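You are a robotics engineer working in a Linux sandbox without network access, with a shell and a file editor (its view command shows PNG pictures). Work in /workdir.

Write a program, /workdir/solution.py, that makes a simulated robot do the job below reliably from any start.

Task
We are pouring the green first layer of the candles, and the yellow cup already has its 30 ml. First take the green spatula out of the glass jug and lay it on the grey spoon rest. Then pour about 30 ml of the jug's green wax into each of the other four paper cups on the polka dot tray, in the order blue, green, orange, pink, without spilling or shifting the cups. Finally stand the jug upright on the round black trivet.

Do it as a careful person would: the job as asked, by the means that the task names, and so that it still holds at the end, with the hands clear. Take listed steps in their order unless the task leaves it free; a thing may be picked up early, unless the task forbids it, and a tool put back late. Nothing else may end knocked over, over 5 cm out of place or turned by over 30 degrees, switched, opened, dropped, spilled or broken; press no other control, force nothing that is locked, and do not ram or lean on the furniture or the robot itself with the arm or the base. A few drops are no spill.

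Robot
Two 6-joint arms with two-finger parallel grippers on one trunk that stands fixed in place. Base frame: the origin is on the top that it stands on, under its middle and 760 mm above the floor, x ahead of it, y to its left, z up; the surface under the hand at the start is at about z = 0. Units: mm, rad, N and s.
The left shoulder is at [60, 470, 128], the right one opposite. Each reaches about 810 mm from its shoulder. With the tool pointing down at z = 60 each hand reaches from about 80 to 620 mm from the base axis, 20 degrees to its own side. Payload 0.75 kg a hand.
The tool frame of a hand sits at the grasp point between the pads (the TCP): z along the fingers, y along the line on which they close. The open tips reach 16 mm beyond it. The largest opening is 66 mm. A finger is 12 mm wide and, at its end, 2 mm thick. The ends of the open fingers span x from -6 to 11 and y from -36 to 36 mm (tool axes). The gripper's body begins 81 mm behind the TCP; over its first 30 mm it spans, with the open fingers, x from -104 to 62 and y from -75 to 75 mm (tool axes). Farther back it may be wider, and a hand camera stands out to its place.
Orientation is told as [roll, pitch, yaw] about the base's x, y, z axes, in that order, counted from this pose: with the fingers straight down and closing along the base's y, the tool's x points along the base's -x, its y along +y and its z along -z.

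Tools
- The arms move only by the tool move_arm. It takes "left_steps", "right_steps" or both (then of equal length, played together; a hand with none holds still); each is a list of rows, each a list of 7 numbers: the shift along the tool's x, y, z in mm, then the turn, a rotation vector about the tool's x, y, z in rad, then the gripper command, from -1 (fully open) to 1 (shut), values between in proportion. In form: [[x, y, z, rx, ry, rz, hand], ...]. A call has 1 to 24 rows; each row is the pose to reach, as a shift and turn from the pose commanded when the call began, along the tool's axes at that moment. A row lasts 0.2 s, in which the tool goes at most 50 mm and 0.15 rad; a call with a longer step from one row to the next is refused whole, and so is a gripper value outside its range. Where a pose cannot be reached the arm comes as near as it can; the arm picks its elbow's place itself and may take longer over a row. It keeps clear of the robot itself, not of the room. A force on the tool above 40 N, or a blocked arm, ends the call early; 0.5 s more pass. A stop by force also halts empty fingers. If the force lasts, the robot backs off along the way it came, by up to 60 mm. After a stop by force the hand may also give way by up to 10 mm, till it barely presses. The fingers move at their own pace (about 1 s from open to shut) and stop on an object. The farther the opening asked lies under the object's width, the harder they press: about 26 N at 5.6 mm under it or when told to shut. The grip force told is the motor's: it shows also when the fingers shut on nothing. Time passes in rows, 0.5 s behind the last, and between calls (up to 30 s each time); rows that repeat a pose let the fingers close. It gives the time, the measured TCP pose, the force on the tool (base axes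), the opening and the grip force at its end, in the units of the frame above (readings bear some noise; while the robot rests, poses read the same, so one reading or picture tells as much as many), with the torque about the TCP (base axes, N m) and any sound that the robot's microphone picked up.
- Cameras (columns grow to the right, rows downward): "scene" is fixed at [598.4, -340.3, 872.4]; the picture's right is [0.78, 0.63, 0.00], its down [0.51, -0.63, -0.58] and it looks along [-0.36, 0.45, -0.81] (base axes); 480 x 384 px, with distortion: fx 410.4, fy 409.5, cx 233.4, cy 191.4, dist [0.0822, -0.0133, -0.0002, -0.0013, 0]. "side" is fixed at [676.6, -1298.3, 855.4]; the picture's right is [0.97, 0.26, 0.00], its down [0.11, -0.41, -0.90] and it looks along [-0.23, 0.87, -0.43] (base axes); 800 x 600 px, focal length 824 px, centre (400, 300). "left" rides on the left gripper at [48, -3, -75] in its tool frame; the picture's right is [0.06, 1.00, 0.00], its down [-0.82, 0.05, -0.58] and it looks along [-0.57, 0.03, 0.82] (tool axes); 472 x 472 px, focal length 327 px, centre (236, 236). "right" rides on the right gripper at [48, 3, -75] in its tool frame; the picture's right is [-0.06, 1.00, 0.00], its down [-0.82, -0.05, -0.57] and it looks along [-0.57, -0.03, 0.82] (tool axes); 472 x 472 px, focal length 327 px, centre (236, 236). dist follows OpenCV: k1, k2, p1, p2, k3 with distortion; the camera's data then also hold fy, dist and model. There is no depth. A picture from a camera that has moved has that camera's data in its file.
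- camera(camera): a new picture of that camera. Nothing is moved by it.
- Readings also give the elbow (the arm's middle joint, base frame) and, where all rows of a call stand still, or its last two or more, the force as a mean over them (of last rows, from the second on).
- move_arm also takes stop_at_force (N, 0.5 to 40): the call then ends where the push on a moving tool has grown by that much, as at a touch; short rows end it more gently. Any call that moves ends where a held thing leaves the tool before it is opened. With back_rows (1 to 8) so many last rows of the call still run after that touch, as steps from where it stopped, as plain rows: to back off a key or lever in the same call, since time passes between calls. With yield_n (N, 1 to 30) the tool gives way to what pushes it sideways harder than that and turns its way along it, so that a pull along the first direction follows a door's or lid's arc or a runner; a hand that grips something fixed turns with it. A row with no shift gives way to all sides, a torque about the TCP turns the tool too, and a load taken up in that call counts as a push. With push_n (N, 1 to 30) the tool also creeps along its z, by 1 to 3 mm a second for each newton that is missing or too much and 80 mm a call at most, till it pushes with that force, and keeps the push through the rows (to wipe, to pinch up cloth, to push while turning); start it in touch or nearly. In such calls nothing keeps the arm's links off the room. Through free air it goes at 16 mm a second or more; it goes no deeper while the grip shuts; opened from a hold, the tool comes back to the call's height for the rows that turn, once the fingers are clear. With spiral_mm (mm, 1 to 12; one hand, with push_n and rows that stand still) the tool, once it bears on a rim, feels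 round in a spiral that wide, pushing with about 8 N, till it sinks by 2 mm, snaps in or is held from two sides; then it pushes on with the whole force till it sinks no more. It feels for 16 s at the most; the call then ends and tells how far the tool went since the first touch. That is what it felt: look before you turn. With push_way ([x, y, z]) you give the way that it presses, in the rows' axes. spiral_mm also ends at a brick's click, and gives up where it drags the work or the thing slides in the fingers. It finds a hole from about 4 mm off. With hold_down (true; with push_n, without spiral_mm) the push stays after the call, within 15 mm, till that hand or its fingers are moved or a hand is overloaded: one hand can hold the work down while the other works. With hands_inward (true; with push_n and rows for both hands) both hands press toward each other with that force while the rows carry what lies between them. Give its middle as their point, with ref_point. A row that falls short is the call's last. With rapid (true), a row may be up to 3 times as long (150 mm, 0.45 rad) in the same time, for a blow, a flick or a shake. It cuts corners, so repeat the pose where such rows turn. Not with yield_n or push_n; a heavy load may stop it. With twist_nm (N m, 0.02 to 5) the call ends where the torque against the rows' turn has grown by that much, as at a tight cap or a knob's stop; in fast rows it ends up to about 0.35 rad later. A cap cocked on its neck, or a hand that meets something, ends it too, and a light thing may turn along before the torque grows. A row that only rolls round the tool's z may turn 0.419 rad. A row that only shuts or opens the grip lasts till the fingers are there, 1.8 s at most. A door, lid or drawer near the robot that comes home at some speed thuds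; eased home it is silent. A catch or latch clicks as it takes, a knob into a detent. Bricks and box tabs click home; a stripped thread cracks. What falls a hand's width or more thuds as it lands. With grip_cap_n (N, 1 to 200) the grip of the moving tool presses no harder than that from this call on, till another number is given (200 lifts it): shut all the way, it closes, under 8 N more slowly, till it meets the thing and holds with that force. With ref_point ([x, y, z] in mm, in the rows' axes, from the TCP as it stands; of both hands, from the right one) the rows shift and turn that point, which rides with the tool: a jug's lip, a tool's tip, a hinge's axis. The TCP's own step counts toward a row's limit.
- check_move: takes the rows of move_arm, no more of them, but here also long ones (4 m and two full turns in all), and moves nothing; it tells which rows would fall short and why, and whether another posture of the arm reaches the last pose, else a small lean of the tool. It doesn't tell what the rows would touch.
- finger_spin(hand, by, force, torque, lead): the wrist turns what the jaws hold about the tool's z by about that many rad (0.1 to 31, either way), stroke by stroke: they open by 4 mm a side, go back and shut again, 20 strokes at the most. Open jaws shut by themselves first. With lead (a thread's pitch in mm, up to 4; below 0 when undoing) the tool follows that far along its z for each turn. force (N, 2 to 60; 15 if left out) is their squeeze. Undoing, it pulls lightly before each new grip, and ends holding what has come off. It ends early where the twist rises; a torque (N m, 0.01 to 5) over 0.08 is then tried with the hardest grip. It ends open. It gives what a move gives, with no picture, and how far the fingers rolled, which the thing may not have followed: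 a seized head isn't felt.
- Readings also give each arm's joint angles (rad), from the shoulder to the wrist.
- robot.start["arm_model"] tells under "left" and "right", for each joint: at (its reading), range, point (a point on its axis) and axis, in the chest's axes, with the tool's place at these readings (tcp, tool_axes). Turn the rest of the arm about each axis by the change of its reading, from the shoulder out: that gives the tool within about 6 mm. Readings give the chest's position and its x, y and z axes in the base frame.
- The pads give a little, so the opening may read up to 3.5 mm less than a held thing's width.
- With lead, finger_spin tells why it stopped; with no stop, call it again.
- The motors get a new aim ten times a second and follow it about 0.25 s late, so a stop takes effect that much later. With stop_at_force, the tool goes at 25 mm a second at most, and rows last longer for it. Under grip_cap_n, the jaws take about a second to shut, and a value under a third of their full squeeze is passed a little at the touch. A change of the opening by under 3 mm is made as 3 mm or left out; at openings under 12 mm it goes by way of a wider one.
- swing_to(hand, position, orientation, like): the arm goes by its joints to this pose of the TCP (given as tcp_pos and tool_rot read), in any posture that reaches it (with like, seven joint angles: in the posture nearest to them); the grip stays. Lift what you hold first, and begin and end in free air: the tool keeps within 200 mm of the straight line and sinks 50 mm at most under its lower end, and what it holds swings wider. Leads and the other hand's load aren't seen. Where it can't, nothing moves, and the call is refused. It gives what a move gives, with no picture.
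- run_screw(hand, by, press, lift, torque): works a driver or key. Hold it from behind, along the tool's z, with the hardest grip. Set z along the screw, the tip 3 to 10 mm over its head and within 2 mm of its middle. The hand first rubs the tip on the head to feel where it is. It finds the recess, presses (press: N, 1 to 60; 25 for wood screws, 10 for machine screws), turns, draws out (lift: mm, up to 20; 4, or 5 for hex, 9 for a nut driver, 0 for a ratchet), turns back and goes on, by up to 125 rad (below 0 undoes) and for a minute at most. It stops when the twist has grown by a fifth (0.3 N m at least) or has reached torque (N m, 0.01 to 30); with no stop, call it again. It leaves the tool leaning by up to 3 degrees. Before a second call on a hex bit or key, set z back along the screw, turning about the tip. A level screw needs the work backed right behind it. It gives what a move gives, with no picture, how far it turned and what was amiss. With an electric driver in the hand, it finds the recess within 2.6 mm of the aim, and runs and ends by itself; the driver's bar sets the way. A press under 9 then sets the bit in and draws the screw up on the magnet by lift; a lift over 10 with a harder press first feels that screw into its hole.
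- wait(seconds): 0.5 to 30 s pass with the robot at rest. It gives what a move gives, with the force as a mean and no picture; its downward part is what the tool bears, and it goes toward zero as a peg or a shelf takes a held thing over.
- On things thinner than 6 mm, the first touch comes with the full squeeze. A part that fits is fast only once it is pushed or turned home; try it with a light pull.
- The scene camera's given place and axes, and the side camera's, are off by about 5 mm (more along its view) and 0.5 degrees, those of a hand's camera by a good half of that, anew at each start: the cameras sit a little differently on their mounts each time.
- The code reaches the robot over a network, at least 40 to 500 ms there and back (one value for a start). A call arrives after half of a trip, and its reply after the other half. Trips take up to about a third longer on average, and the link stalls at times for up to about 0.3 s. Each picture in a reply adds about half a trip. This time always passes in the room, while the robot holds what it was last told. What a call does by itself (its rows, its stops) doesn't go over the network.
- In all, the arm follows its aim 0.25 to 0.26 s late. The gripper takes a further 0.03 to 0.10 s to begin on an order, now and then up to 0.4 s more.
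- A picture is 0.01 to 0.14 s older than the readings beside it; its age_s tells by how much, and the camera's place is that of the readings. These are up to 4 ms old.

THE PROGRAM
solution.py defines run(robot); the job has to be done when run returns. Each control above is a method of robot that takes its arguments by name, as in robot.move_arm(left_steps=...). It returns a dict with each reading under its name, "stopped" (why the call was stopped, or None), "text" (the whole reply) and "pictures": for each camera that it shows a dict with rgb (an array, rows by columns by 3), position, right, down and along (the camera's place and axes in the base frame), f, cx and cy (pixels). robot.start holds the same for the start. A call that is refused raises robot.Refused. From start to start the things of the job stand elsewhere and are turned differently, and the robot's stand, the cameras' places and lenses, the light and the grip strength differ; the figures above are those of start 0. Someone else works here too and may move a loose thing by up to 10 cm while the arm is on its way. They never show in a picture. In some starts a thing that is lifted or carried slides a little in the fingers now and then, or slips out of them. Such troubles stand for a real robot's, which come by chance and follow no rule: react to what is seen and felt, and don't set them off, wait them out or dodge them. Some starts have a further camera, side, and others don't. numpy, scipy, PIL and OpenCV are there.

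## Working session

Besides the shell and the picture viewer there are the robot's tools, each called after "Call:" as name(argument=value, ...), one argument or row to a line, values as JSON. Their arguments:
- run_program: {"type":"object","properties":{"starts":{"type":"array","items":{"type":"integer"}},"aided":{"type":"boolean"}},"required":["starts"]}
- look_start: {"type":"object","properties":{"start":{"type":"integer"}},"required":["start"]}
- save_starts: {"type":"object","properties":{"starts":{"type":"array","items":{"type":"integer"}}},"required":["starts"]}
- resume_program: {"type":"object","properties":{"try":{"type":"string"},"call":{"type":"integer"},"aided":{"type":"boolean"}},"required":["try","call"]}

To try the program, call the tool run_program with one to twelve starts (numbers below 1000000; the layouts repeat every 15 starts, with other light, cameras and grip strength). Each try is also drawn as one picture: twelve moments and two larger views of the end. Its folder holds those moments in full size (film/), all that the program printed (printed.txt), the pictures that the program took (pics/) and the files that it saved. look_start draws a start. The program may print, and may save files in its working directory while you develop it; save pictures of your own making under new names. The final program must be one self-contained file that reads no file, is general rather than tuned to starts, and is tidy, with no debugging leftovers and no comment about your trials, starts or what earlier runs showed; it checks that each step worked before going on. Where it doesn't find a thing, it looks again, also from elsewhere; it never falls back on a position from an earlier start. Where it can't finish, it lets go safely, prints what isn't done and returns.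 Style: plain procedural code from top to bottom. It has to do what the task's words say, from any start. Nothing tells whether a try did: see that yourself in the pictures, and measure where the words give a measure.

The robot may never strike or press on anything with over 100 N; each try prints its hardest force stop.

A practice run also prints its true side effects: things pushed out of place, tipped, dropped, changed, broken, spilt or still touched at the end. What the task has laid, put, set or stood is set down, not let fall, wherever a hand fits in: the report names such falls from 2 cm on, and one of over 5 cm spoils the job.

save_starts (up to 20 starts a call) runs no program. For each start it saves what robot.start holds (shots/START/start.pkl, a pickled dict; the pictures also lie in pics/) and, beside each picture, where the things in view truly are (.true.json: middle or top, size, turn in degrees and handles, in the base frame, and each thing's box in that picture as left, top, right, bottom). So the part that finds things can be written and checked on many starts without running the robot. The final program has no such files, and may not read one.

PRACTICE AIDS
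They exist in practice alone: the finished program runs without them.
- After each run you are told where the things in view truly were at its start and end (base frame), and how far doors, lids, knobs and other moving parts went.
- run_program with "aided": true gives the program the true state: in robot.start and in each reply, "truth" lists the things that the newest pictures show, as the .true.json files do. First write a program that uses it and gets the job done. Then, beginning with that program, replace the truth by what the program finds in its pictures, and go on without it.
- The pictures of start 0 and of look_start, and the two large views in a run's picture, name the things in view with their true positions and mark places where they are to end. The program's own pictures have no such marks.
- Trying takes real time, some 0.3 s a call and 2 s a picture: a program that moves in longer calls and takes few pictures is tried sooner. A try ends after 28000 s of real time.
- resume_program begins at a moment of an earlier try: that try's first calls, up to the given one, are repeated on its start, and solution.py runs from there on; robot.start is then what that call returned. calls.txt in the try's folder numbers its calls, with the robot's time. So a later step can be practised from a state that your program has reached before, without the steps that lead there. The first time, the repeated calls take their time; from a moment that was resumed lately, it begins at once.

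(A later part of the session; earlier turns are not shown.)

View /workdir/view/scenes0.png

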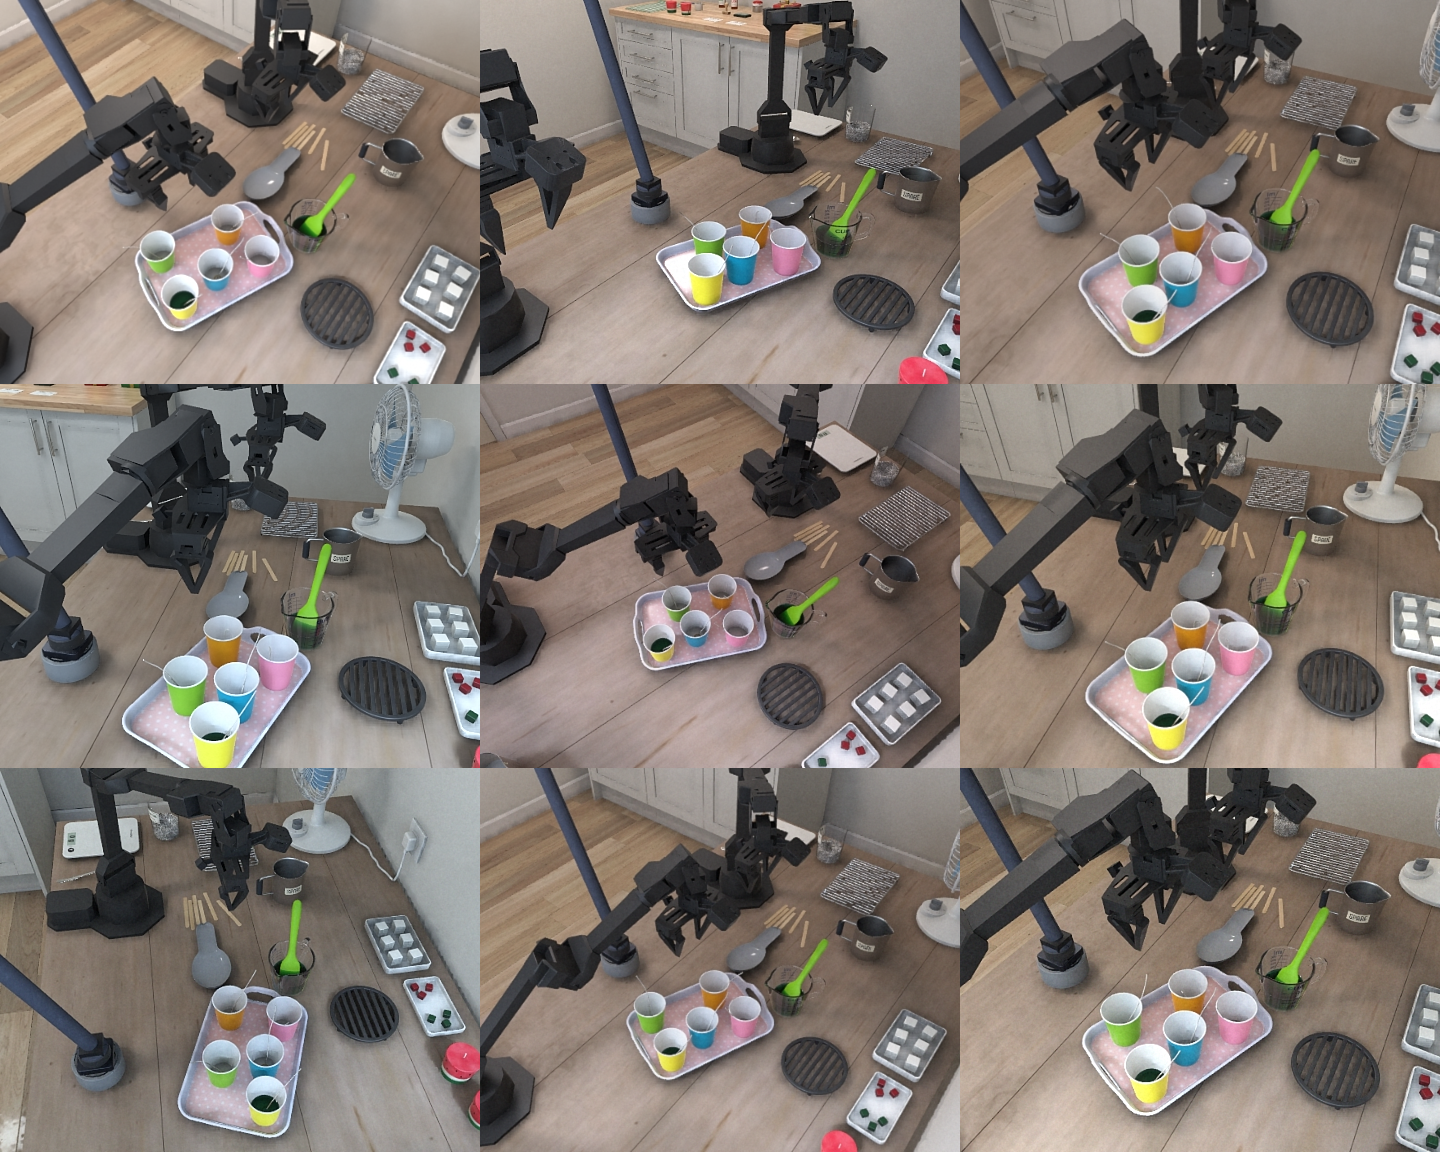

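View /workdir/view/scenes9.png

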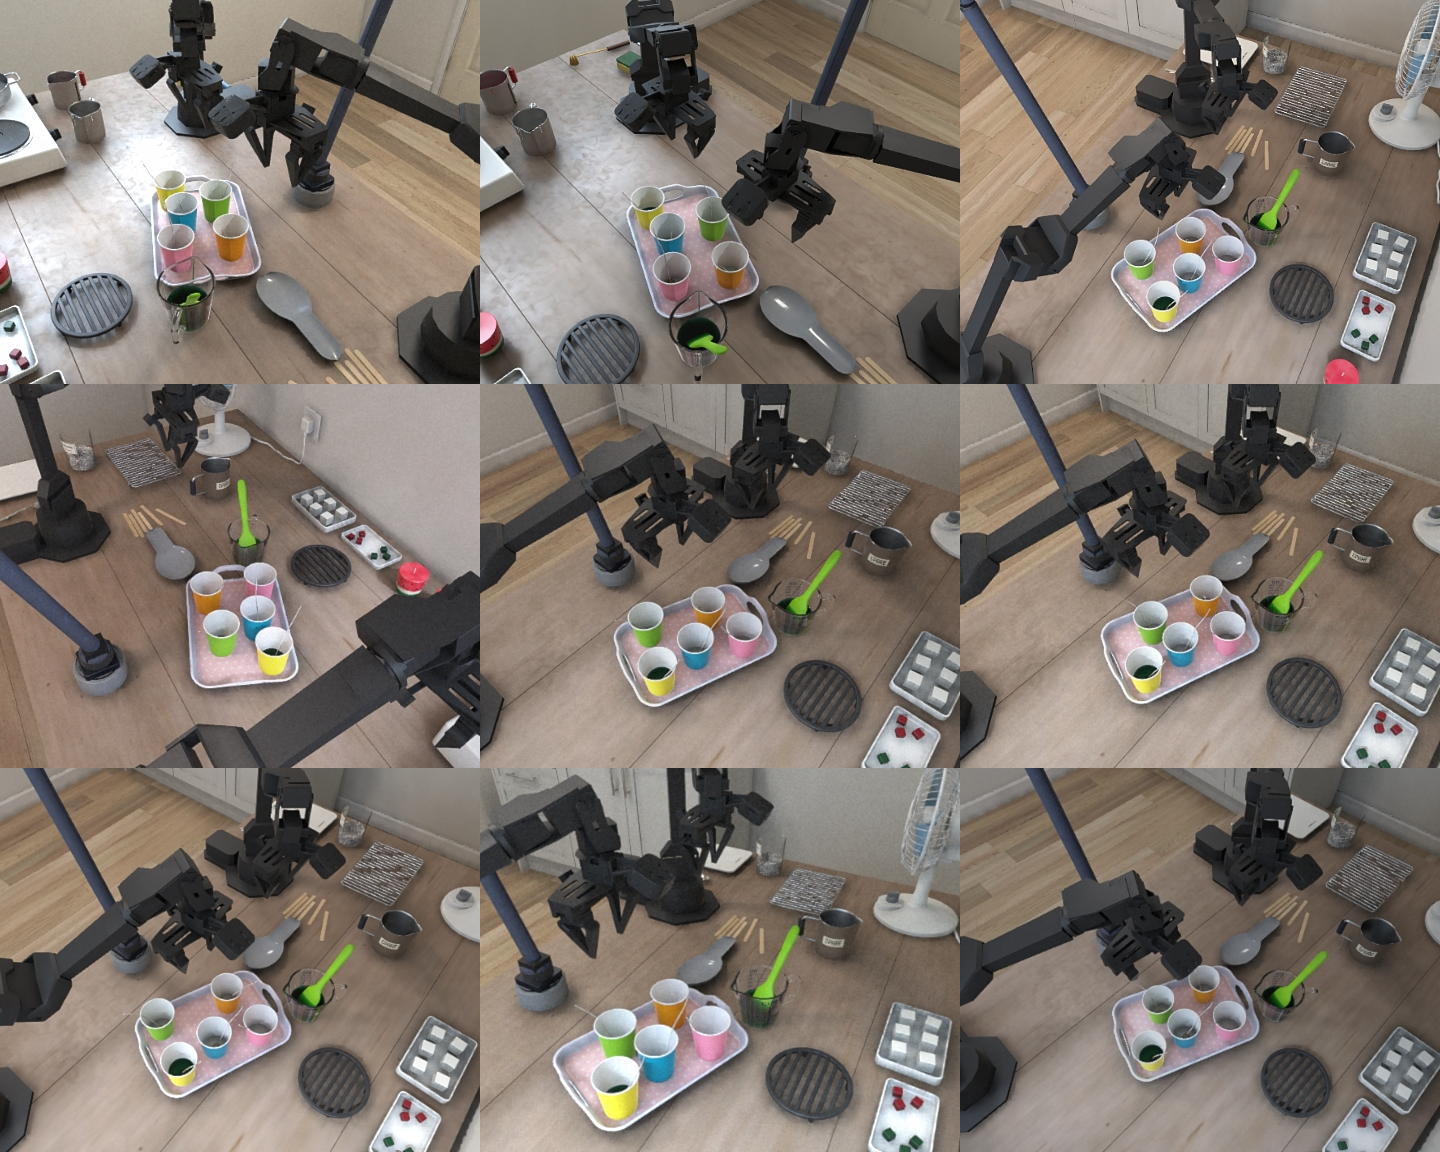

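```bash
cd /workdir; cat > dev/crop.py <<'E'
import pickle, json, numpy as np, cv2
def ld(i,c): return pickle.load(open(f'shots/{i}/start.pkl','rb'))['pictures'][c]['rgb'][:,:,::-1]
a=cv2.resize(ld(0,'left')[150:370,90:310],None,fx=3.3,fy=3.3,interpolation=cv2.INTER_CUBIC)
b=cv2.resize(ld(0,'side')[260:480,350:570],None,fx=3.3,fy=3.3,interpolation=cv2.INTER_CUBIC)
c=cv2.resize(ld(9,'scene')[240:350,130:240],None,fx=6.6,fy=6.6,interpolation=cv2.INTER_CUBIC)
d=cv2.resize(ld(3,'scene')[160:270,255:365],None,fx=6.6,fy=6.6,interpolation=cv2.INTER_CUBIC)
cv2.imwrite('view/a.png',np.vstack([np.hstack([a,b]),np.hstack([c,d])]))
ims=[ld(i,'left') for i in (1,3,6)]+[ld(i,'right') for i in (2,3,4)]
cv2.imwrite('view/b.png',np.vstack([np.hstack(ims[:3]),np.hstack(ims[3:])]))
E
python3 dev/crop.py; python3 -c "
import json
for c in ['left','right','side']:
  for x in json.load(open('/workdir/shots/1/pics/000_%s.true.json'%c))['things']:
    if 'wick' not in x['name']: print(c,x)
" | cut -c1-260
```

```text
left {'name': 'silicone spatula', 'centre': [447.0, 195.0, 94.0], 'size': [210.0, 46.0, 9.0], 'yaw': 73.0, 'tilt': 57, 'foot_top_z': [4.0, 185.0], 'box': [131, 166, 201, 297]}
left {'name': 'spoon rest', 'centre': [260.0, 270.0, 15.0], 'size': [218.0, 95.0, 28.0], 'yaw': -90.0, 'tilt': 1, 'foot_top_z': [-1.0, 30.0], 'box': [120, 0, 365, 50]}
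left {'name': 'glass measuring jug', 'centre': [448.0, 171.0, 49.0], 'size': [145.0, 104.0, 99.0], 'yaw': -132.0, 'tilt': 0, 'foot_top_z': [0.0, 99.0], 'box': [44, 133, 187, 248]}
left {'name': 'trivet', 'top': [580.0, 40.0, 18.0], 'size': [102.0, 102.0], 'yaw': -90.0}
left {'name': 'steel wax pitcher', 'centre': [363.0, -576.0, 48.0], 'size': [134.0, 86.0, 95.0], 'yaw': 60.0, 'tilt': 0, 'foot_top_z': [0.0, 95.0]}
left {'name': 'craft stick', 'centre': [332.0, 415.0, 1.0], 'size': [113.0, 10.0, 2.0], 'yaw': -66.0, 'tilt': 0, 'foot_top_z': [0.0, 2.0], 'box': [320, 69, 430, 114]}
left {'name': 'craft stick', 'centre': [262.0, 419.0, 1.0], 'size': [113.0, 10.0, 2.0], 'yaw': -88.0, 'tilt': 0, 'foot_top_z': [0.0, 2.0], 'box': [361, 5, 463, 23]}
left {'name': 'left hot plate heat dial', 'centre': [473.0, -545.0, 43.0], 'handles': [[475.0, -545.0, 43.0]], 'moves': 'turns', 'axis': [-0.98, 0.0, 0.18], 'pivot': [484.0, -545.0, 42.0], 'now': 210.0, 'shut_open': [210.0, 0.0]}
left {'name': 'craft stick', 'centre': [232.0, 424.0, 1.0], 'size': [113.0, 10.0, 2.0], 'yaw': -91.0, 'tilt': 0, 'foot_top_z': [0.0, 2.0]}
left {'name': 'craft stick', 'centre': [287.0, 447.0, 1.0], 'size': [113.0, 10.0, 2.0], 'yaw': -81.0, 'tilt': 0, 'foot_top_z': [0.0, 2.0], 'box': [361, 37, 472, 57]}
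left {'name': 'craft stick', 'centre': [247.0, 441.0, 1.0], 'size': [113.0, 10.0, 2.0], 'yaw': -90.0, 'tilt': 0, 'foot_top_z': [0.0, 2.0], 'box': [403, 0, 472, 8]}
right {'name': 'silicone spatula', 'centre': [447.0, 195.0, 94.0], 'size': [210.0, 46.0, 9.0], 'yaw': 73.0, 'tilt': 57, 'foot_top_z': [4.0, 185.0]}
right {'name': 'spoon rest', 'centre': [260.0, 270.0, 15.0], 'size': [218.0, 95.0, 28.0], 'yaw': -90.0, 'tilt': 1, 'foot_top_z': [-1.0, 30.0]}
right {'name': 'glass measuring jug', 'centre': [448.0, 171.0, 49.0], 'size': [145.0, 104.0, 99.0], 'yaw': -132.0, 'tilt': 0, 'foot_top_z': [0.0, 99.0]}
right {'name': 'trivet', 'top': [580.0, 40.0, 18.0], 'size': [102.0, 102.0], 'yaw': -90.0}
right {'name': 'steel wax pitcher', 'centre': [363.0, -576.0, 48.0], 'size': [134.0, 86.0, 95.0], 'yaw': 60.0, 'tilt': 0, 'foot_top_z': [0.0, 95.0], 'box': [71, 85, 206, 191]}
right {'name': 'craft stick', 'centre': [332.0, 415.0, 1.0], 'size': [113.0, 10.0, 2.0], 'yaw': -66.0, 'tilt': 0, 'foot_top_z': [0.0, 2.0]}
right {'name': 'craft stick', 'centre': [262.0, 419.0, 1.0], 'size': [113.0, 10.0, 2.0], 'yaw': -88.0, 'tilt': 0, 'foot_top_z': [0.0, 2.0]}
right {'name': 'left hot plate heat dial', 'centre': [473.0, -545.0, 43.0], 'handles': [[475.0, -545.0, 43.0]], 'moves': 'turns', 'axis': [-0.98, 0.0, 0.18], 'pivot': [484.0, -545.0, 42.0], 'now': 210.0, 'shut_open': [210.0, 0.0], 'box': [170, 194, 196, 224]}
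right {'name': 'craft stick', 'centre': [232.0, 424.0, 1.0], 'size': [113.0, 10.0, 2.0], 'yaw': -91.0, 'tilt': 0, 'foot_top_z': [0.0, 2.0]}
right {'name': 'craft stick', 'centre': [287.0, 447.0, 1.0], 'size': [113.0, 10.0, 2.0], 'yaw': -81.0, 'tilt': 0, 'foot_top_z': [0.0, 2.0]}
right {'name': 'craft stick', 'centre': [247.0, 441.0, 1.0], 'size': [113.0, 10.0, 2.0], 'yaw': -90.0, 'tilt': 0, 'foot_top_z': [0.0, 2.0]}
side {'name': 'silicone spatula', 'centre': [447.0, 195.0, 94.0], 'size': [210.0, 46.0, 9.0], 'yaw': 73.0, 'tilt': 57, 'foot_top_z': [4.0, 185.0], 'box': [458, 291, 472, 373]}
side {'name': 'spoon rest', 'centre': [260.0, 270.0, 15.0], 'size': [218.0, 95.0, 28.0], 'yaw': -90.0, 'tilt': 1, 'foot_top_z': [-1.0, 30.0], 'box': [304, 380, 352, 431]}
side {'name': 'glass measuring jug', 'centre': [448.0, 171.0, 49.0], 'size': [145.0, 104.0, 99.0], 'yaw': -132.0, 'tilt': 0, 'foot_top_z': [0.0, 99.0], 'box': [427, 352, 502, 432]}
side {'name': 'trivet', 'top': [580.0, 40.0, 18.0], 'size': [102.0, 102.0], 'yaw': -90.0}
side {'name': 'steel wax pitcher', 'centre': [363.0, -576.0, 48.0], 'size': [134.0, 86.0, 95.0], 'yaw': 60.0, 'tilt': 0, 'foot_top_z': [0.0, 95.0]}
side {'name': 'craft stick', 'centre': [332.0, 415.0, 1.0], 'size': [113.0, 10.0, 2.0], 'yaw': -66.0, 'tilt': 0, 'foot_top_z': [0.0, 2.0], 'box': [342, 369, 383, 387]}
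side {'name': 'craft stick', 'centre': [262.0, 419.0, 1.0], 'size': [113.0, 10.0, 2.0], 'yaw': -88.0, 'tilt': 0, 'foot_top_z': [0.0, 2.0], 'box': [313, 370, 325, 383]}
side {'name': 'left hot plate heat dial', 'centre': [473.0, -545.0, 43.0], 'handles': [[475.0, -545.0, 43.0]], 'moves': 'turns', 'axis': [-0.98, 0.0, 0.18], 'pivot': [484.0, -545.0, 42.0], 'now': 210.0, 'shut_open': [210.0, 0.0]}
side {'name': 'craft stick', 'centre': [232.0, 424.0, 1.0], 'size': [113.0, 10.0, 2.0], 'yaw': -91.0, 'tilt': 0, 'foot_top_z': [0.0, 2.0], 'box': [298, 370, 309, 391]}
side {'name': 'craft stick', 'centre': [287.0, 447.0, 1.0], 'size': [113.0, 10.0, 2.0], 'yaw': -81.0, 'tilt': 0, 'foot_top_z': [0.0, 2.0], 'box': [322, 364, 346, 384]}
side {'name': 'craft stick', 'centre': [247.0, 441.0, 1.0], 'size': [113.0, 10.0, 2.0], 'yaw': -90.0, 'tilt': 0, 'foot_top_z': [0.0, 2.0], 'box': [305, 366, 316, 386]}
```

View /workdir/view/a.png

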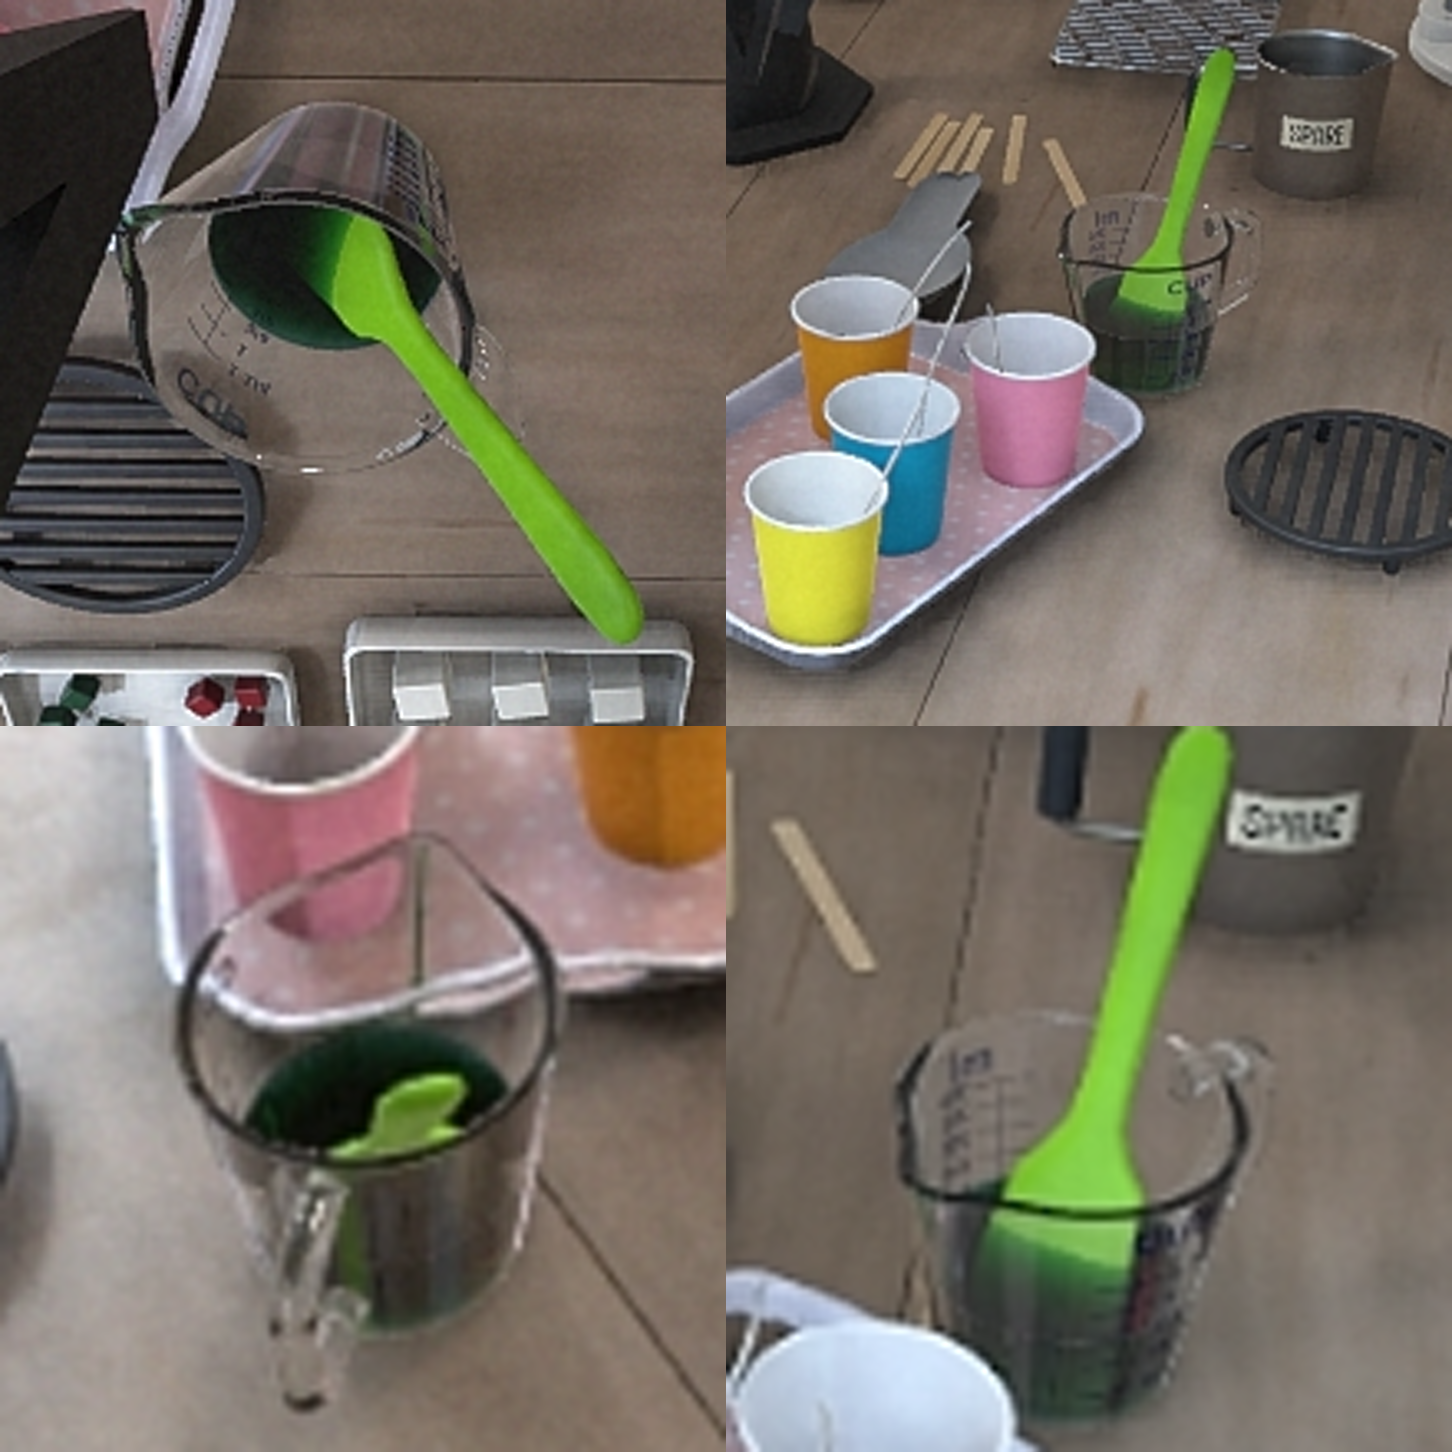

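View /workdir/view/b.png

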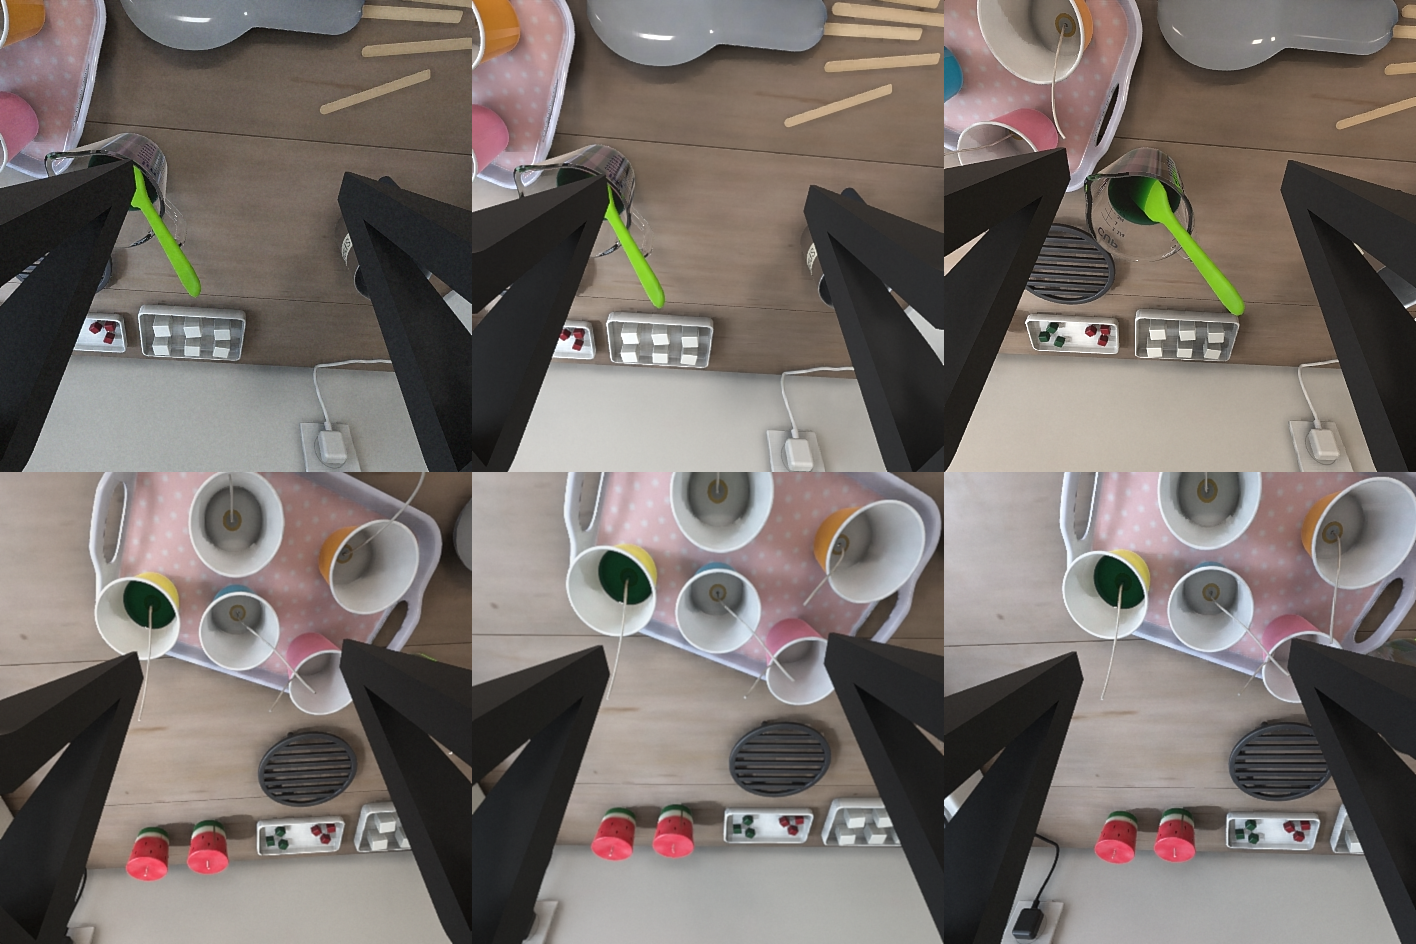

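```bash
cd /workdir; cat > dev/base.py <<'E'
import numpy as np, cv2, pickle, time, os
from scipy.spatial.transform import Rotation as Rot
R0=np.diag([-1.,1,-1])
CAM={'left':(np.array([48.,-3,-75]),np.array([[0.06,1.0,0.0],[-0.82,0.05,-0.58],[-0.57,0.03,0.82]])),
     'right':(np.array([48.,3,-75]),np.array([[-0.06,1.0,0.0],[-0.82,-0.05,-0.57],[-0.57,-0.03,0.82]]))}
S={}
def rpy2R(r): return Rot.from_euler('xyz',r).as_matrix()@R0
def R2rpy(R): return Rot.from_matrix(R@R0).as_euler('xyz')
def pose(r,h): return np.array(r[h+'_tcp_pos'],float), rpy2R(r[h+'_tool_rot'])
def unit(v): v=np.asarray(v,float); return v/np.linalg.norm(v)
def init(robot):
    S['robot']=robot; S['last']=robot.start; S['cmd']={h:pose(robot.start,h) for h in('left','right')}; S['grip']={'left':-1,'right':-1}; S['log']=[]
def rec(tag,r):
    S['last']=r; S['log'].append((tag,dict(r),{h:(S['cmd'][h][0].copy(),S['cmd'][h][1].copy()) for h in S['cmd']})); return r
def dump(): pickle.dump(S['log'],open('log.pkl','wb'))
def show(r,h='left'):
    p,R=pose(r,h); pc,Rc=S['cmd'][h]
    print(' t',r['t'],h,'p',p,'err',np.round(p-pc,1),'rerr',np.round(np.degrees(Rot.from_matrix(R@Rc.T).as_rotvec()),1),'F',r[h+'_contact_force'],'M',r[h+'_moment'],'w',r[h+'_gripper_width'],'g',r[h+'_grip_force'],'q',r[h+'_joint angles'],r['stopped'],list(r.get('pictures',{})))
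def follow(h,poses,grip=None,**kw):
    if grip is not None: S['grip'][h]=grip
    for i in range(0,len(poses),24):
        p0,Ra=S['cmd'][h]; rows=[]
        for p,R in poses[i:i+24]:
            rows.append([float(v) for v in list(Ra.T@(p-p0))+list(Rot.from_matrix(Ra.T@R).as_rotvec())+[S['grip'][h]]])
        r=S['robot'].move_arm(**{h+'_steps':rows},**kw); S['cmd'][h]=poses[i:i+24][-1]
        rec('move',r)
        if r['stopped']: print('STOP',r['stopped']); S['cmd'][h]=pose(r,h); break
    return r
def line(a,b,mm=30,rad=0.12):
    p0,Ra=a; p,R=b; rv=Rot.from_matrix(R@Ra.T).as_rotvec()
    n=max(1,int(np.ceil(max(np.linalg.norm(p-p0)/mm,np.linalg.norm(rv)/rad))))
    return [(p0+(p-p0)*k/n,Rot.from_rotvec(rv*k/n).as_matrix()@Ra) for k in range(1,n+1)]
def go(h,p,R=None,grip=None,mm=30,rad=0.12,**kw):
    if R is None: R=S['cmd'][h][1]
    return follow(h,line(S['cmd'][h],(np.array(p,float),R),mm,rad),grip,**kw)
def toolR(heading,lean):
    # fingers lean by `lean` toward `heading`; camera behind
    return Rot.from_euler('z',heading,degrees=True).as_matrix()@Rot.from_euler('y',-lean,degrees=True).as_matrix()@R0
def view_pose(h,target,heading,down,dist):
    R=toolR(heading,(90-down)-35); c,ax=CAM[h]
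    cam=np.array(target,float)-dist*(R@unit(ax[2]))
    return cam-R@c,R
def snap(c):
    r=S['robot'].camera(camera=c); S['log'].append(('cam',dict(r),{h:S['cmd'][h] for h in S['cmd']})); return r['pictures'][c]
E
cat > dev/e1.py <<'E'
def run(robot):
    init(robot)
    print(os.getcwd(), os.listdir('.'), os.path.exists('/workdir/dev'), [m for m in dir(robot) if not m.startswith('_')])
    print(robot.start.keys()); print(robot.start.get('truth'))
    t=time.time()
    r=go('right',[280,-300,310]); print(r['text']); print(r.keys(), time.time()-t); show(r,'right')
    t=time.time()
    r=robot.camera(camera='left'); print(r['text']); print(r.keys(), time.time()-t); print(r.get('truth'))
    J=np.array([448,171,70.])
    for hd,down,dist in [(0,75,300),(-45,75,290),(-42,45,280),(-90,60,300),(-132,60,300),(-132,90,300),(-42,90,300)]:
        p,R=view_pose('left',J,hd,down,dist)
        p[2]=max(p[2],215)
        r=go('left',p,R); show(r)
        if 'left' not in r['pictures']: snap('left')
    dump()
E
cat dev/base.py dev/e1.py > solution.py
```

```text
(no output)
```

Call:
run_program(
  starts=[0],
  aided=true,
)

```text
start 0: the program ran to its end; ended at 13 s after 16 calls; force stops 0; side effects: none; picture: runs/002_start0/film.png
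truly, at the start (base frame, mm): silicone spatula middle [447.0, 195.0, 94.0], turned 73.0 degrees; spoon rest middle [260.0, 270.0, 15.0], turned -90.0 degrees; glass measuring jug middle [448.0, 171.0, 49.0], turned -132.0 degrees; wicked paper cup middle [333.0, -59.0, 44.0], turned 35.0 degrees; wicked paper cup middle [208.0, -102.0, 44.0], turned -13.0 degrees; wicked paper cup middle [282.0, 46.0, 44.0], turned 80.0 degrees; wicked paper cup middle [391.0, 28.0, 44.0], turned 20.0 degrees; trivet top [580.0, 40.0, 18.0], turned -90.0 degrees; candle wick middle [348.0, -32.0, 80.0]; candle wick middle [347.0, -146.0, 82.0]; candle wick middle [189.0, -125.0, 68.0]; candle wick middle [385.0, -8.0, 77.0]; candle wick middle [310.0, 57.0, 76.0]; wicked paper cup middle [317.0, -149.0, 44.0], turned -65.0 degrees; polka dot tray middle [303.0, -29.0, 20.0], turned -112.0 degrees; craft stick middle [262.0, 419.0, 1.0], turned -88.0 degrees
truly, at the end (base frame, mm): silicone spatula middle [447.0, 195.0, 94.0], turned 73.0 degrees; spoon rest middle [260.0, 270.0, 15.0], turned -90.0 degrees; glass measuring jug middle [448.0, 171.0, 49.0], turned -132.0 degrees; wicked paper cup middle [333.0, -59.0, 44.0], turned 35.0 degrees; wicked paper cup middle [208.0, -102.0, 44.0], turned -13.0 degrees; wicked paper cup middle [282.0, 46.0, 44.0], turned 80.0 degrees; wicked paper cup middle [391.0, 28.0, 44.0], turned 20.0 degrees; trivet top [580.0, 40.0, 18.0], turned -90.0 degrees; candle wick middle [347.0, -146.0, 82.0]; candle wick middle [310.0, 57.0, 76.0]; candle wick middle [385.0, -8.0, 77.0]; wicked paper cup middle [317.0, -149.0, 44.0], turned -65.0 degrees; candle wick middle [189.0, -125.0, 68.0]; candle wick middle [348.0, -32.0, 80.0]; steel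 wax pitcher middle [477.0, 456.0, 48.0], turned 10.0 degrees; craft stick middle [332.0, 415.0, 1.0], turned -66.0 degrees
': 134.0}, {'name': 'candle wick', 'centre': [347.0, -146.0, 82.0], 'corners': [[376.0, -145.0, 154.0], [376.0, -145.0, 154.0], [320.0, -149.0, 10.0], [320.0, -149.0, 10.0]], 'top_z': 154.0}, {'name': 'wicked paper cup', 'centre': [317.0, -149.0, 44.0], 'size': [72.0, 72.0, 81.0], 'yaw': -65.0, 'tilt': 0, 'foot_top_z': [4.0, 85.0]}, {'name': 'candle wick', 'centre': [189.0, -125.0, 68.0], 'corners': [[208.0, -104.0, 20.0], [208.0, -104.0, 10.0], [175.0, -158.0, 122.0], [175.0, -158.0, 122.0]], 'top_z': 122.0}, {'name': 'candle wick', 'centre': [385.0, -8.0, 77.0], 'corners': [[389.0, 14.0, 10.0], [389.0, 14.0, 10.0], [382.0, -37.0, 142.0], [382.0, -37.0, 142.0]], 'top_z': 142.0}, {'name': 'candle wick', 'centre': [348.0, -32.0, 80.0], 'corners': [[363.0, -1.0, 148.0], [363.0, -1.0, 148.0], [336.0, -57.0, 10.0], [336.0, -57.0, 20.0]], 'top_z': 148.0}, {'name': 'craft stick', 'centre': [262.0, 419.0, 1.0], 'size': [113.0, 10.0, 2.0], 'yaw': -88.0, 'tilt': 0, 'foot_top_z': [0.0, 2.0]}, {'name': 'craft stick', 'centre': [332.0, 415.0, 1.0], 'size': [113.0, 10.0, 2.0], 'yaw': -66.0, 'tilt': 0, 'foot_top_z': [0.0, 2.0]}]
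 t 3.7 left p [380.1 171.2 275.2] err [-10.7   6.2   2.2] rerr [-0.1 -2.  -0.1] F [-17.1, 13.3, -10.8] M [-0.13, -0.23, 0.04] w 66.0 g 0.0 q [0.663, 0.543, 0.0, 0.648, 0.237, 2.189, 0.773] None []
 t 4.7 left p [381.5 172.8 274.6] err [-23.8 -32.8  11.2] rerr [-1.4 -1.7 42.3] F [3.9, -4.3, 7.0] M [0.03, 0.13, -0.04] w 66.0 g 0.1 q [0.661, 0.546, 0.0, 0.644, 0.23, 2.192, 0.724] None []
 t 6.3 left p [301.9 168.4 214. ] err [-40.7 -90.2  -1. ] rerr [ 0.1 -0.9 41.8] F [8.2, -11.7, 3.7] M [0.12, 0.22, 0.01] w 66.0 g 0.0 q [0.977, 0.021, 0.0, 1.604, -0.161, 1.417, 0.99] None []
 t 8.6 left p [357.4 252.3 260. ] err [-84.6 -26.5   8.7] rerr [-1.4 -2.  42.1] F [-9.8, 6.9, -8.0] M [-0.12, -0.3, 0.03] w 66.0 g 0.0 q [0.649, 0.07, 0.0, 1.381, -0.033, 1.74, -0.192] None []
 t 10.8 left p [427.9 286.1 261.6] err [-87.7  31.   10.3] rerr [-1.1 -1.5 42.2] F [-12.8, 5.1, -6.8] M [-0.01, 0.24, 0.01] w 66.0 g 0.0 q [0.504, 0.199, 0.0, 1.203, -0.086, 1.752, -1.077] None []
 t 12.2 left p [428.2 220.  281.2] err [-17.1  43.    0.3] rerr [-11.8   2.3  41.8] F [-16.4, 15.9, -12.1] M [-0.3, -0.23, -0.15] w 66.0 g 0.2 q [0.738, 0.574, 0.0, 0.597, -0.4, 2.192, -1.023] None []
 t 13.1 left p [427.9 219.1 280.8] err [-14.1  50.8  -0.1] rerr [-10.2  -6.8 -47.6] F [-2.4, 0.7, 0.7] M [0.05, -0.06, 0.0] w 66.0 g 0.0 q [0.74, 0.576, 0.0, 0.593, -0.394, 2.194, -1.014] None []
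```

```bash
cd /workdir; ls -R runs | head -60; cut -c1-400 runs/002_start0/printed.txt | head -70; cat runs/002_start0/calls.txt | cut -c1-250
```

```text
runs:
002_start0

runs/002_start0:
calls.txt
film
film.png
log.pkl
pics
printed.txt
solution.py

runs/002_start0/film:
00_0s.png
01_0s.png
02_6s.png
03_6s.png
04_6s.png
05_6s.png
06_12s.png
07_12s.png
08_12s.png
09_12s.png
10_13s.png
11_13s.png

runs/002_start0/pics:
000_left.json
000_left.png
000_right.json
000_right.png
000_scene.json
000_scene.png
000_side.json
000_side.png
002_left.json
002_left.png
004_left.json
004_left.png
006_left.json
006_left.png
009_left.json
009_left.png
011_left.json
011_left.png
013_left.json
013_left.png
016_left.json
016_left.png
018_left.json
018_left.png
/workdir/runs/002_start0 ['.link', 'solution.py', 'printed.txt', 'pics'] True ['Refused', 'start']
dict_keys(['stopped', 'text', 't', 'left_tcp_pos', 'left_tool_rot', 'left_contact_force', 'left_moment', 'left_gripper_width', 'left_grip_force', 'left_joint angles', 'left_elbow', 'right_tcp_pos', 'right_tool_rot', 'right_contact_force', 'right_moment', 'right_gripper_width', 'right_grip_force', 'right_joint angles', 'right_elbow', 'chest position', 'chest axes', 'truth', 'pictures', 'arm_model']
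[{'name': 'silicone spatula', 'centre': [447.0, 195.0, 94.0], 'size': [210.0, 46.0, 9.0], 'yaw': 73.0, 'tilt': 57, 'foot_top_z': [4.0, 185.0]}, {'name': 'spoon rest', 'centre': [260.0, 270.0, 15.0], 'size': [218.0, 95.0, 28.0], 'yaw': -90.0, 'tilt': 1, 'foot_top_z': [-1.0, 30.0]}, {'name': 'glass measuring jug', 'centre': [448.0, 171.0, 49.0], 'size': [145.0, 104.0, 99.0], 'yaw': -132.0, 'tilt': 0
t: 2.2
left_tcp_pos: [283.7, 212.4, 291.6]
left_tool_rot: [0.007, 0.007, -0.002]
left_contact_force: [0.0, 0.9, -0.9]
left_moment: [-0.08, -0.06, 0.01]
left_gripper_width: 66.0
left_grip_force: 0.1
left_joint angles: [0.855, -0.033, 0.0, 1.398, 0.002, 1.787, 0.853]
left_elbow: [92.0, 432.8, 430.1]
right_tcp_pos: [283.1, -298.2, 309.8]
right_tool_rot: [-0.009, 0.016, 0.002]
right_contact_force: [10.1, 8.6, 8.6]
right_moment: [-0.02, -0.11, -0.03]
right_gripper_width: 66.0
right_grip_force: 0.0
right_joint angles: [0.653, -0.213, 0.0, 1.529, 0.003, 1.843, 0.653]
right_elbow: [55.9, -473.1, 434.0]
right joints allow a turn about the tool's z of: [2.269, -3.665]
chest position: [0.0, -0.1, 128.1]
chest axes: [[1.0, 0.0, 0.0], [0.0, 1.0, 0.0], [0.0, 0.0, 1.0]]
dict_keys(['stopped', 'text', 't', 'left_tcp_pos', 'left_tool_rot', 'left_contact_force', 'left_moment', 'left_gripper_width', 'left_grip_force', 'left_joint angles', 'left_elbow', 'right_tcp_pos', 'right_tool_rot', 'right_contact_force', 'right_moment', 'right_gripper_width', 'right_grip_force', 'right_joint angles', 'right_elbow', "right joints allow a turn about the tool's z of", 'chest positio
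 t 2.2 right p [ 283.1 -298.2  309.8] err [ 3.1  1.8 -0.2] rerr [0.1 0.6 0.1] F [10.1, 8.6, 8.6] M [-0.02, -0.11, -0.03] w 66.0 g 0.0 q [0.653, -0.213, 0.0, 1.529, 0.003, 1.843, 0.653] None []
taken
dict_keys(['stopped', 'text', 'taken', 'truth', 'pictures']) 0.5108208656311035
[{'name': 'silicone spatula', 'centre': [447.0, 195.0, 94.0], 'size': [210.0, 46.0, 9.0], 'yaw': 73.0, 'tilt': 57, 'foot_top_z': [4.0, 185.0]}, {'name': 'spoon rest', 'centre': [260.0, 270.0, 15.0], 'size': [218.0, 95.0, 28.0], 'yaw': -90.0, 'tilt': 1, 'foot_top_z': [-1.0, 30.0]}, {'name': 'glass measuring jug', 'centre': [448.0, 171.0, 49.0], 'size': [145.0, 104.0, 99.0], 'yaw': -132.0, 'tilt': 0
 t 3.7 left p [380.1 171.2 275.2] err [-10.7   6.2   2.2] rerr [-0.1 -2.  -0.1] F [-17.1, 13.3, -10.8] M [-0.13, -0.23, 0.04] w 66.0 g 0.0 q [0.663, 0.543, 0.0, 0.648, 0.237, 2.189, 0.773] None []
 t 4.7 left p [381.5 172.8 274.6] err [-23.8 -32.8  11.2] rerr [-1.4 -1.7 42.3] F [3.9, -4.3, 7.0] M [0.03, 0.13, -0.04] w 66.0 g 0.1 q [0.661, 0.546, 0.0, 0.644, 0.23, 2.192, 0.724] None []
 t 6.3 left p [301.9 168.4 214. ] err [-40.7 -90.2  -1. ] rerr [ 0.1 -0.9 41.8] F [8.2, -11.7, 3.7] M [0.12, 0.22, 0.01] w 66.0 g 0.0 q [0.977, 0.021, 0.0, 1.604, -0.161, 1.417, 0.99] None []
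 t 8.6 left p [357.4 252.3 260. ] err [-84.6 -26.5   8.7] rerr [-1.4 -2.  42.1] F [-9.8, 6.9, -8.0] M [-0.12, -0.3, 0.03] w 66.0 g 0.0 q [0.649, 0.07, 0.0, 1.381, -0.033, 1.74, -0.192] None []
 t 10.8 left p [427.9 286.1 261.6] err [-87.7  31.   10.3] rerr [-1.1 -1.5 42.2] F [-12.8, 5.1, -6.8] M [-0.01, 0.24, 0.01] w 66.0 g 0.0 q [0.504, 0.199, 0.0, 1.203, -0.086, 1.752, -1.077] None []
 t 12.2 left p [428.2 220.  281.2] err [-17.1  43.    0.3] rerr [-11.8   2.3  41.8] F [-16.4, 15.9, -12.1] M [-0.3, -0.23, -0.15] w 66.0 g 0.2 q [0.738, 0.574, 0.0, 0.597, -0.4, 2.192, -1.023] None []
 t 13.1 left p [427.9 219.1 280.8] err [-14.1  50.8  -0.1] rerr [-10.2  -6.8 -47.6] F [-2.4, 0.7, 0.7] M [0.05, -0.06, 0.0] w 66.0 g 0.0 q [0.74, 0.576, 0.0, 0.593, -0.394, 2.194, -1.014] None []
1 2.2 s move_arm
2 2.3 s camera
3 3.7 s move_arm
4 3.8 s camera
5 4.7 s move_arm
6 4.7 s camera
7 6.3 s move_arm
8 6.4 s camera
9 8.6 s move_arm
10 8.7 s camera
11 10.8 s move_arm
12 10.8 s camera
13 12.2 s move_arm
14 12.3 s camera
15 13.1 s move_arm
16 13.2 s camera
```

```bash
cd /workdir; cat > dev/mont.py <<'E'
import sys, cv2, glob, numpy as np, os
# usage: mont.py out cols scale files...
out,cols,sc=sys.argv[1],int(sys.argv[2]),float(sys.argv[3]); fs=sys.argv[4:]
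ims=[]
for f in fs:
    im=cv2.imread(f); im=cv2.resize(im,None,fx=sc,fy=sc,interpolation=cv2.INTER_CUBIC if sc>1 else cv2.INTER_AREA)
    cv2.putText(im,os.path.basename(f)[:-4],(3,14),0,0.5,(0,255,255),1); ims.append(im)
H=max(i.shape[0] for i in ims); W=max(i.shape[1] for i in ims)
ims=[cv2.copyMakeBorder(i,0,H-i.shape[0],0,W-i.shape[1],0) for i in ims]
while len(ims)%cols: ims.append(np.zeros_like(ims[0]))
cv2.imwrite(out,np.vstack([np.hstack(ims[k:k+cols]) for k in range(0,len(ims),cols)]))
E
python3 dev/mont.py view/a.png 3 1 runs/002_start0/pics/0{04,09,11,13,16,18}_left.png; python3 -c "
import pickle
L=pickle.load(open('runs/002_start0/log.pkl','rb'))
print([l[1]['text'] for l in L if l[0]=='move'][2])
"
```

```text
t: 4.7
left_tcp_pos: [381.5, 172.8, 274.6]
left_tool_rot: [-0.011, 0.312, -0.051]
left_contact_force: [3.9, -4.3, 7.0]
left_moment: [0.03, 0.13, -0.04]
left_gripper_width: 66.0
left_grip_force: 0.1
left_joint angles: [0.661, 0.546, 0.0, 0.644, 0.23, 2.192, 0.724]
left_elbow: [223.1, 343.2, 353.0]
left hand out of reach, approached as far as the arm can: row 1 (row 1: joint 5 at its end (1 is at the shoulder); short by 3.0 mm and 0.052 rad)
right_tcp_pos: [283.0, -299.8, 309.3]
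right_tool_rot: [-0.009, 0.018, -0.002]
right_contact_force: [8.2, 7.2, 8.3]
right_moment: [0.01, -0.08, -0.07]
right_gripper_width: 66.0
right_grip_force: 0.1
right_joint angles: [0.649, -0.215, 0.0, 1.532, 0.003, 1.843, 0.651]
right_elbow: [55.0, -473.8, 434.0]
left joints allow a turn about the tool's z of: [3.665, -2.269]
chest position: [0.0, -0.1, 128.1]
chest axes: [[1.0, 0.0, 0.0], [0.0, 1.0, 0.0], [0.0, 0.0, 1.0]]
```

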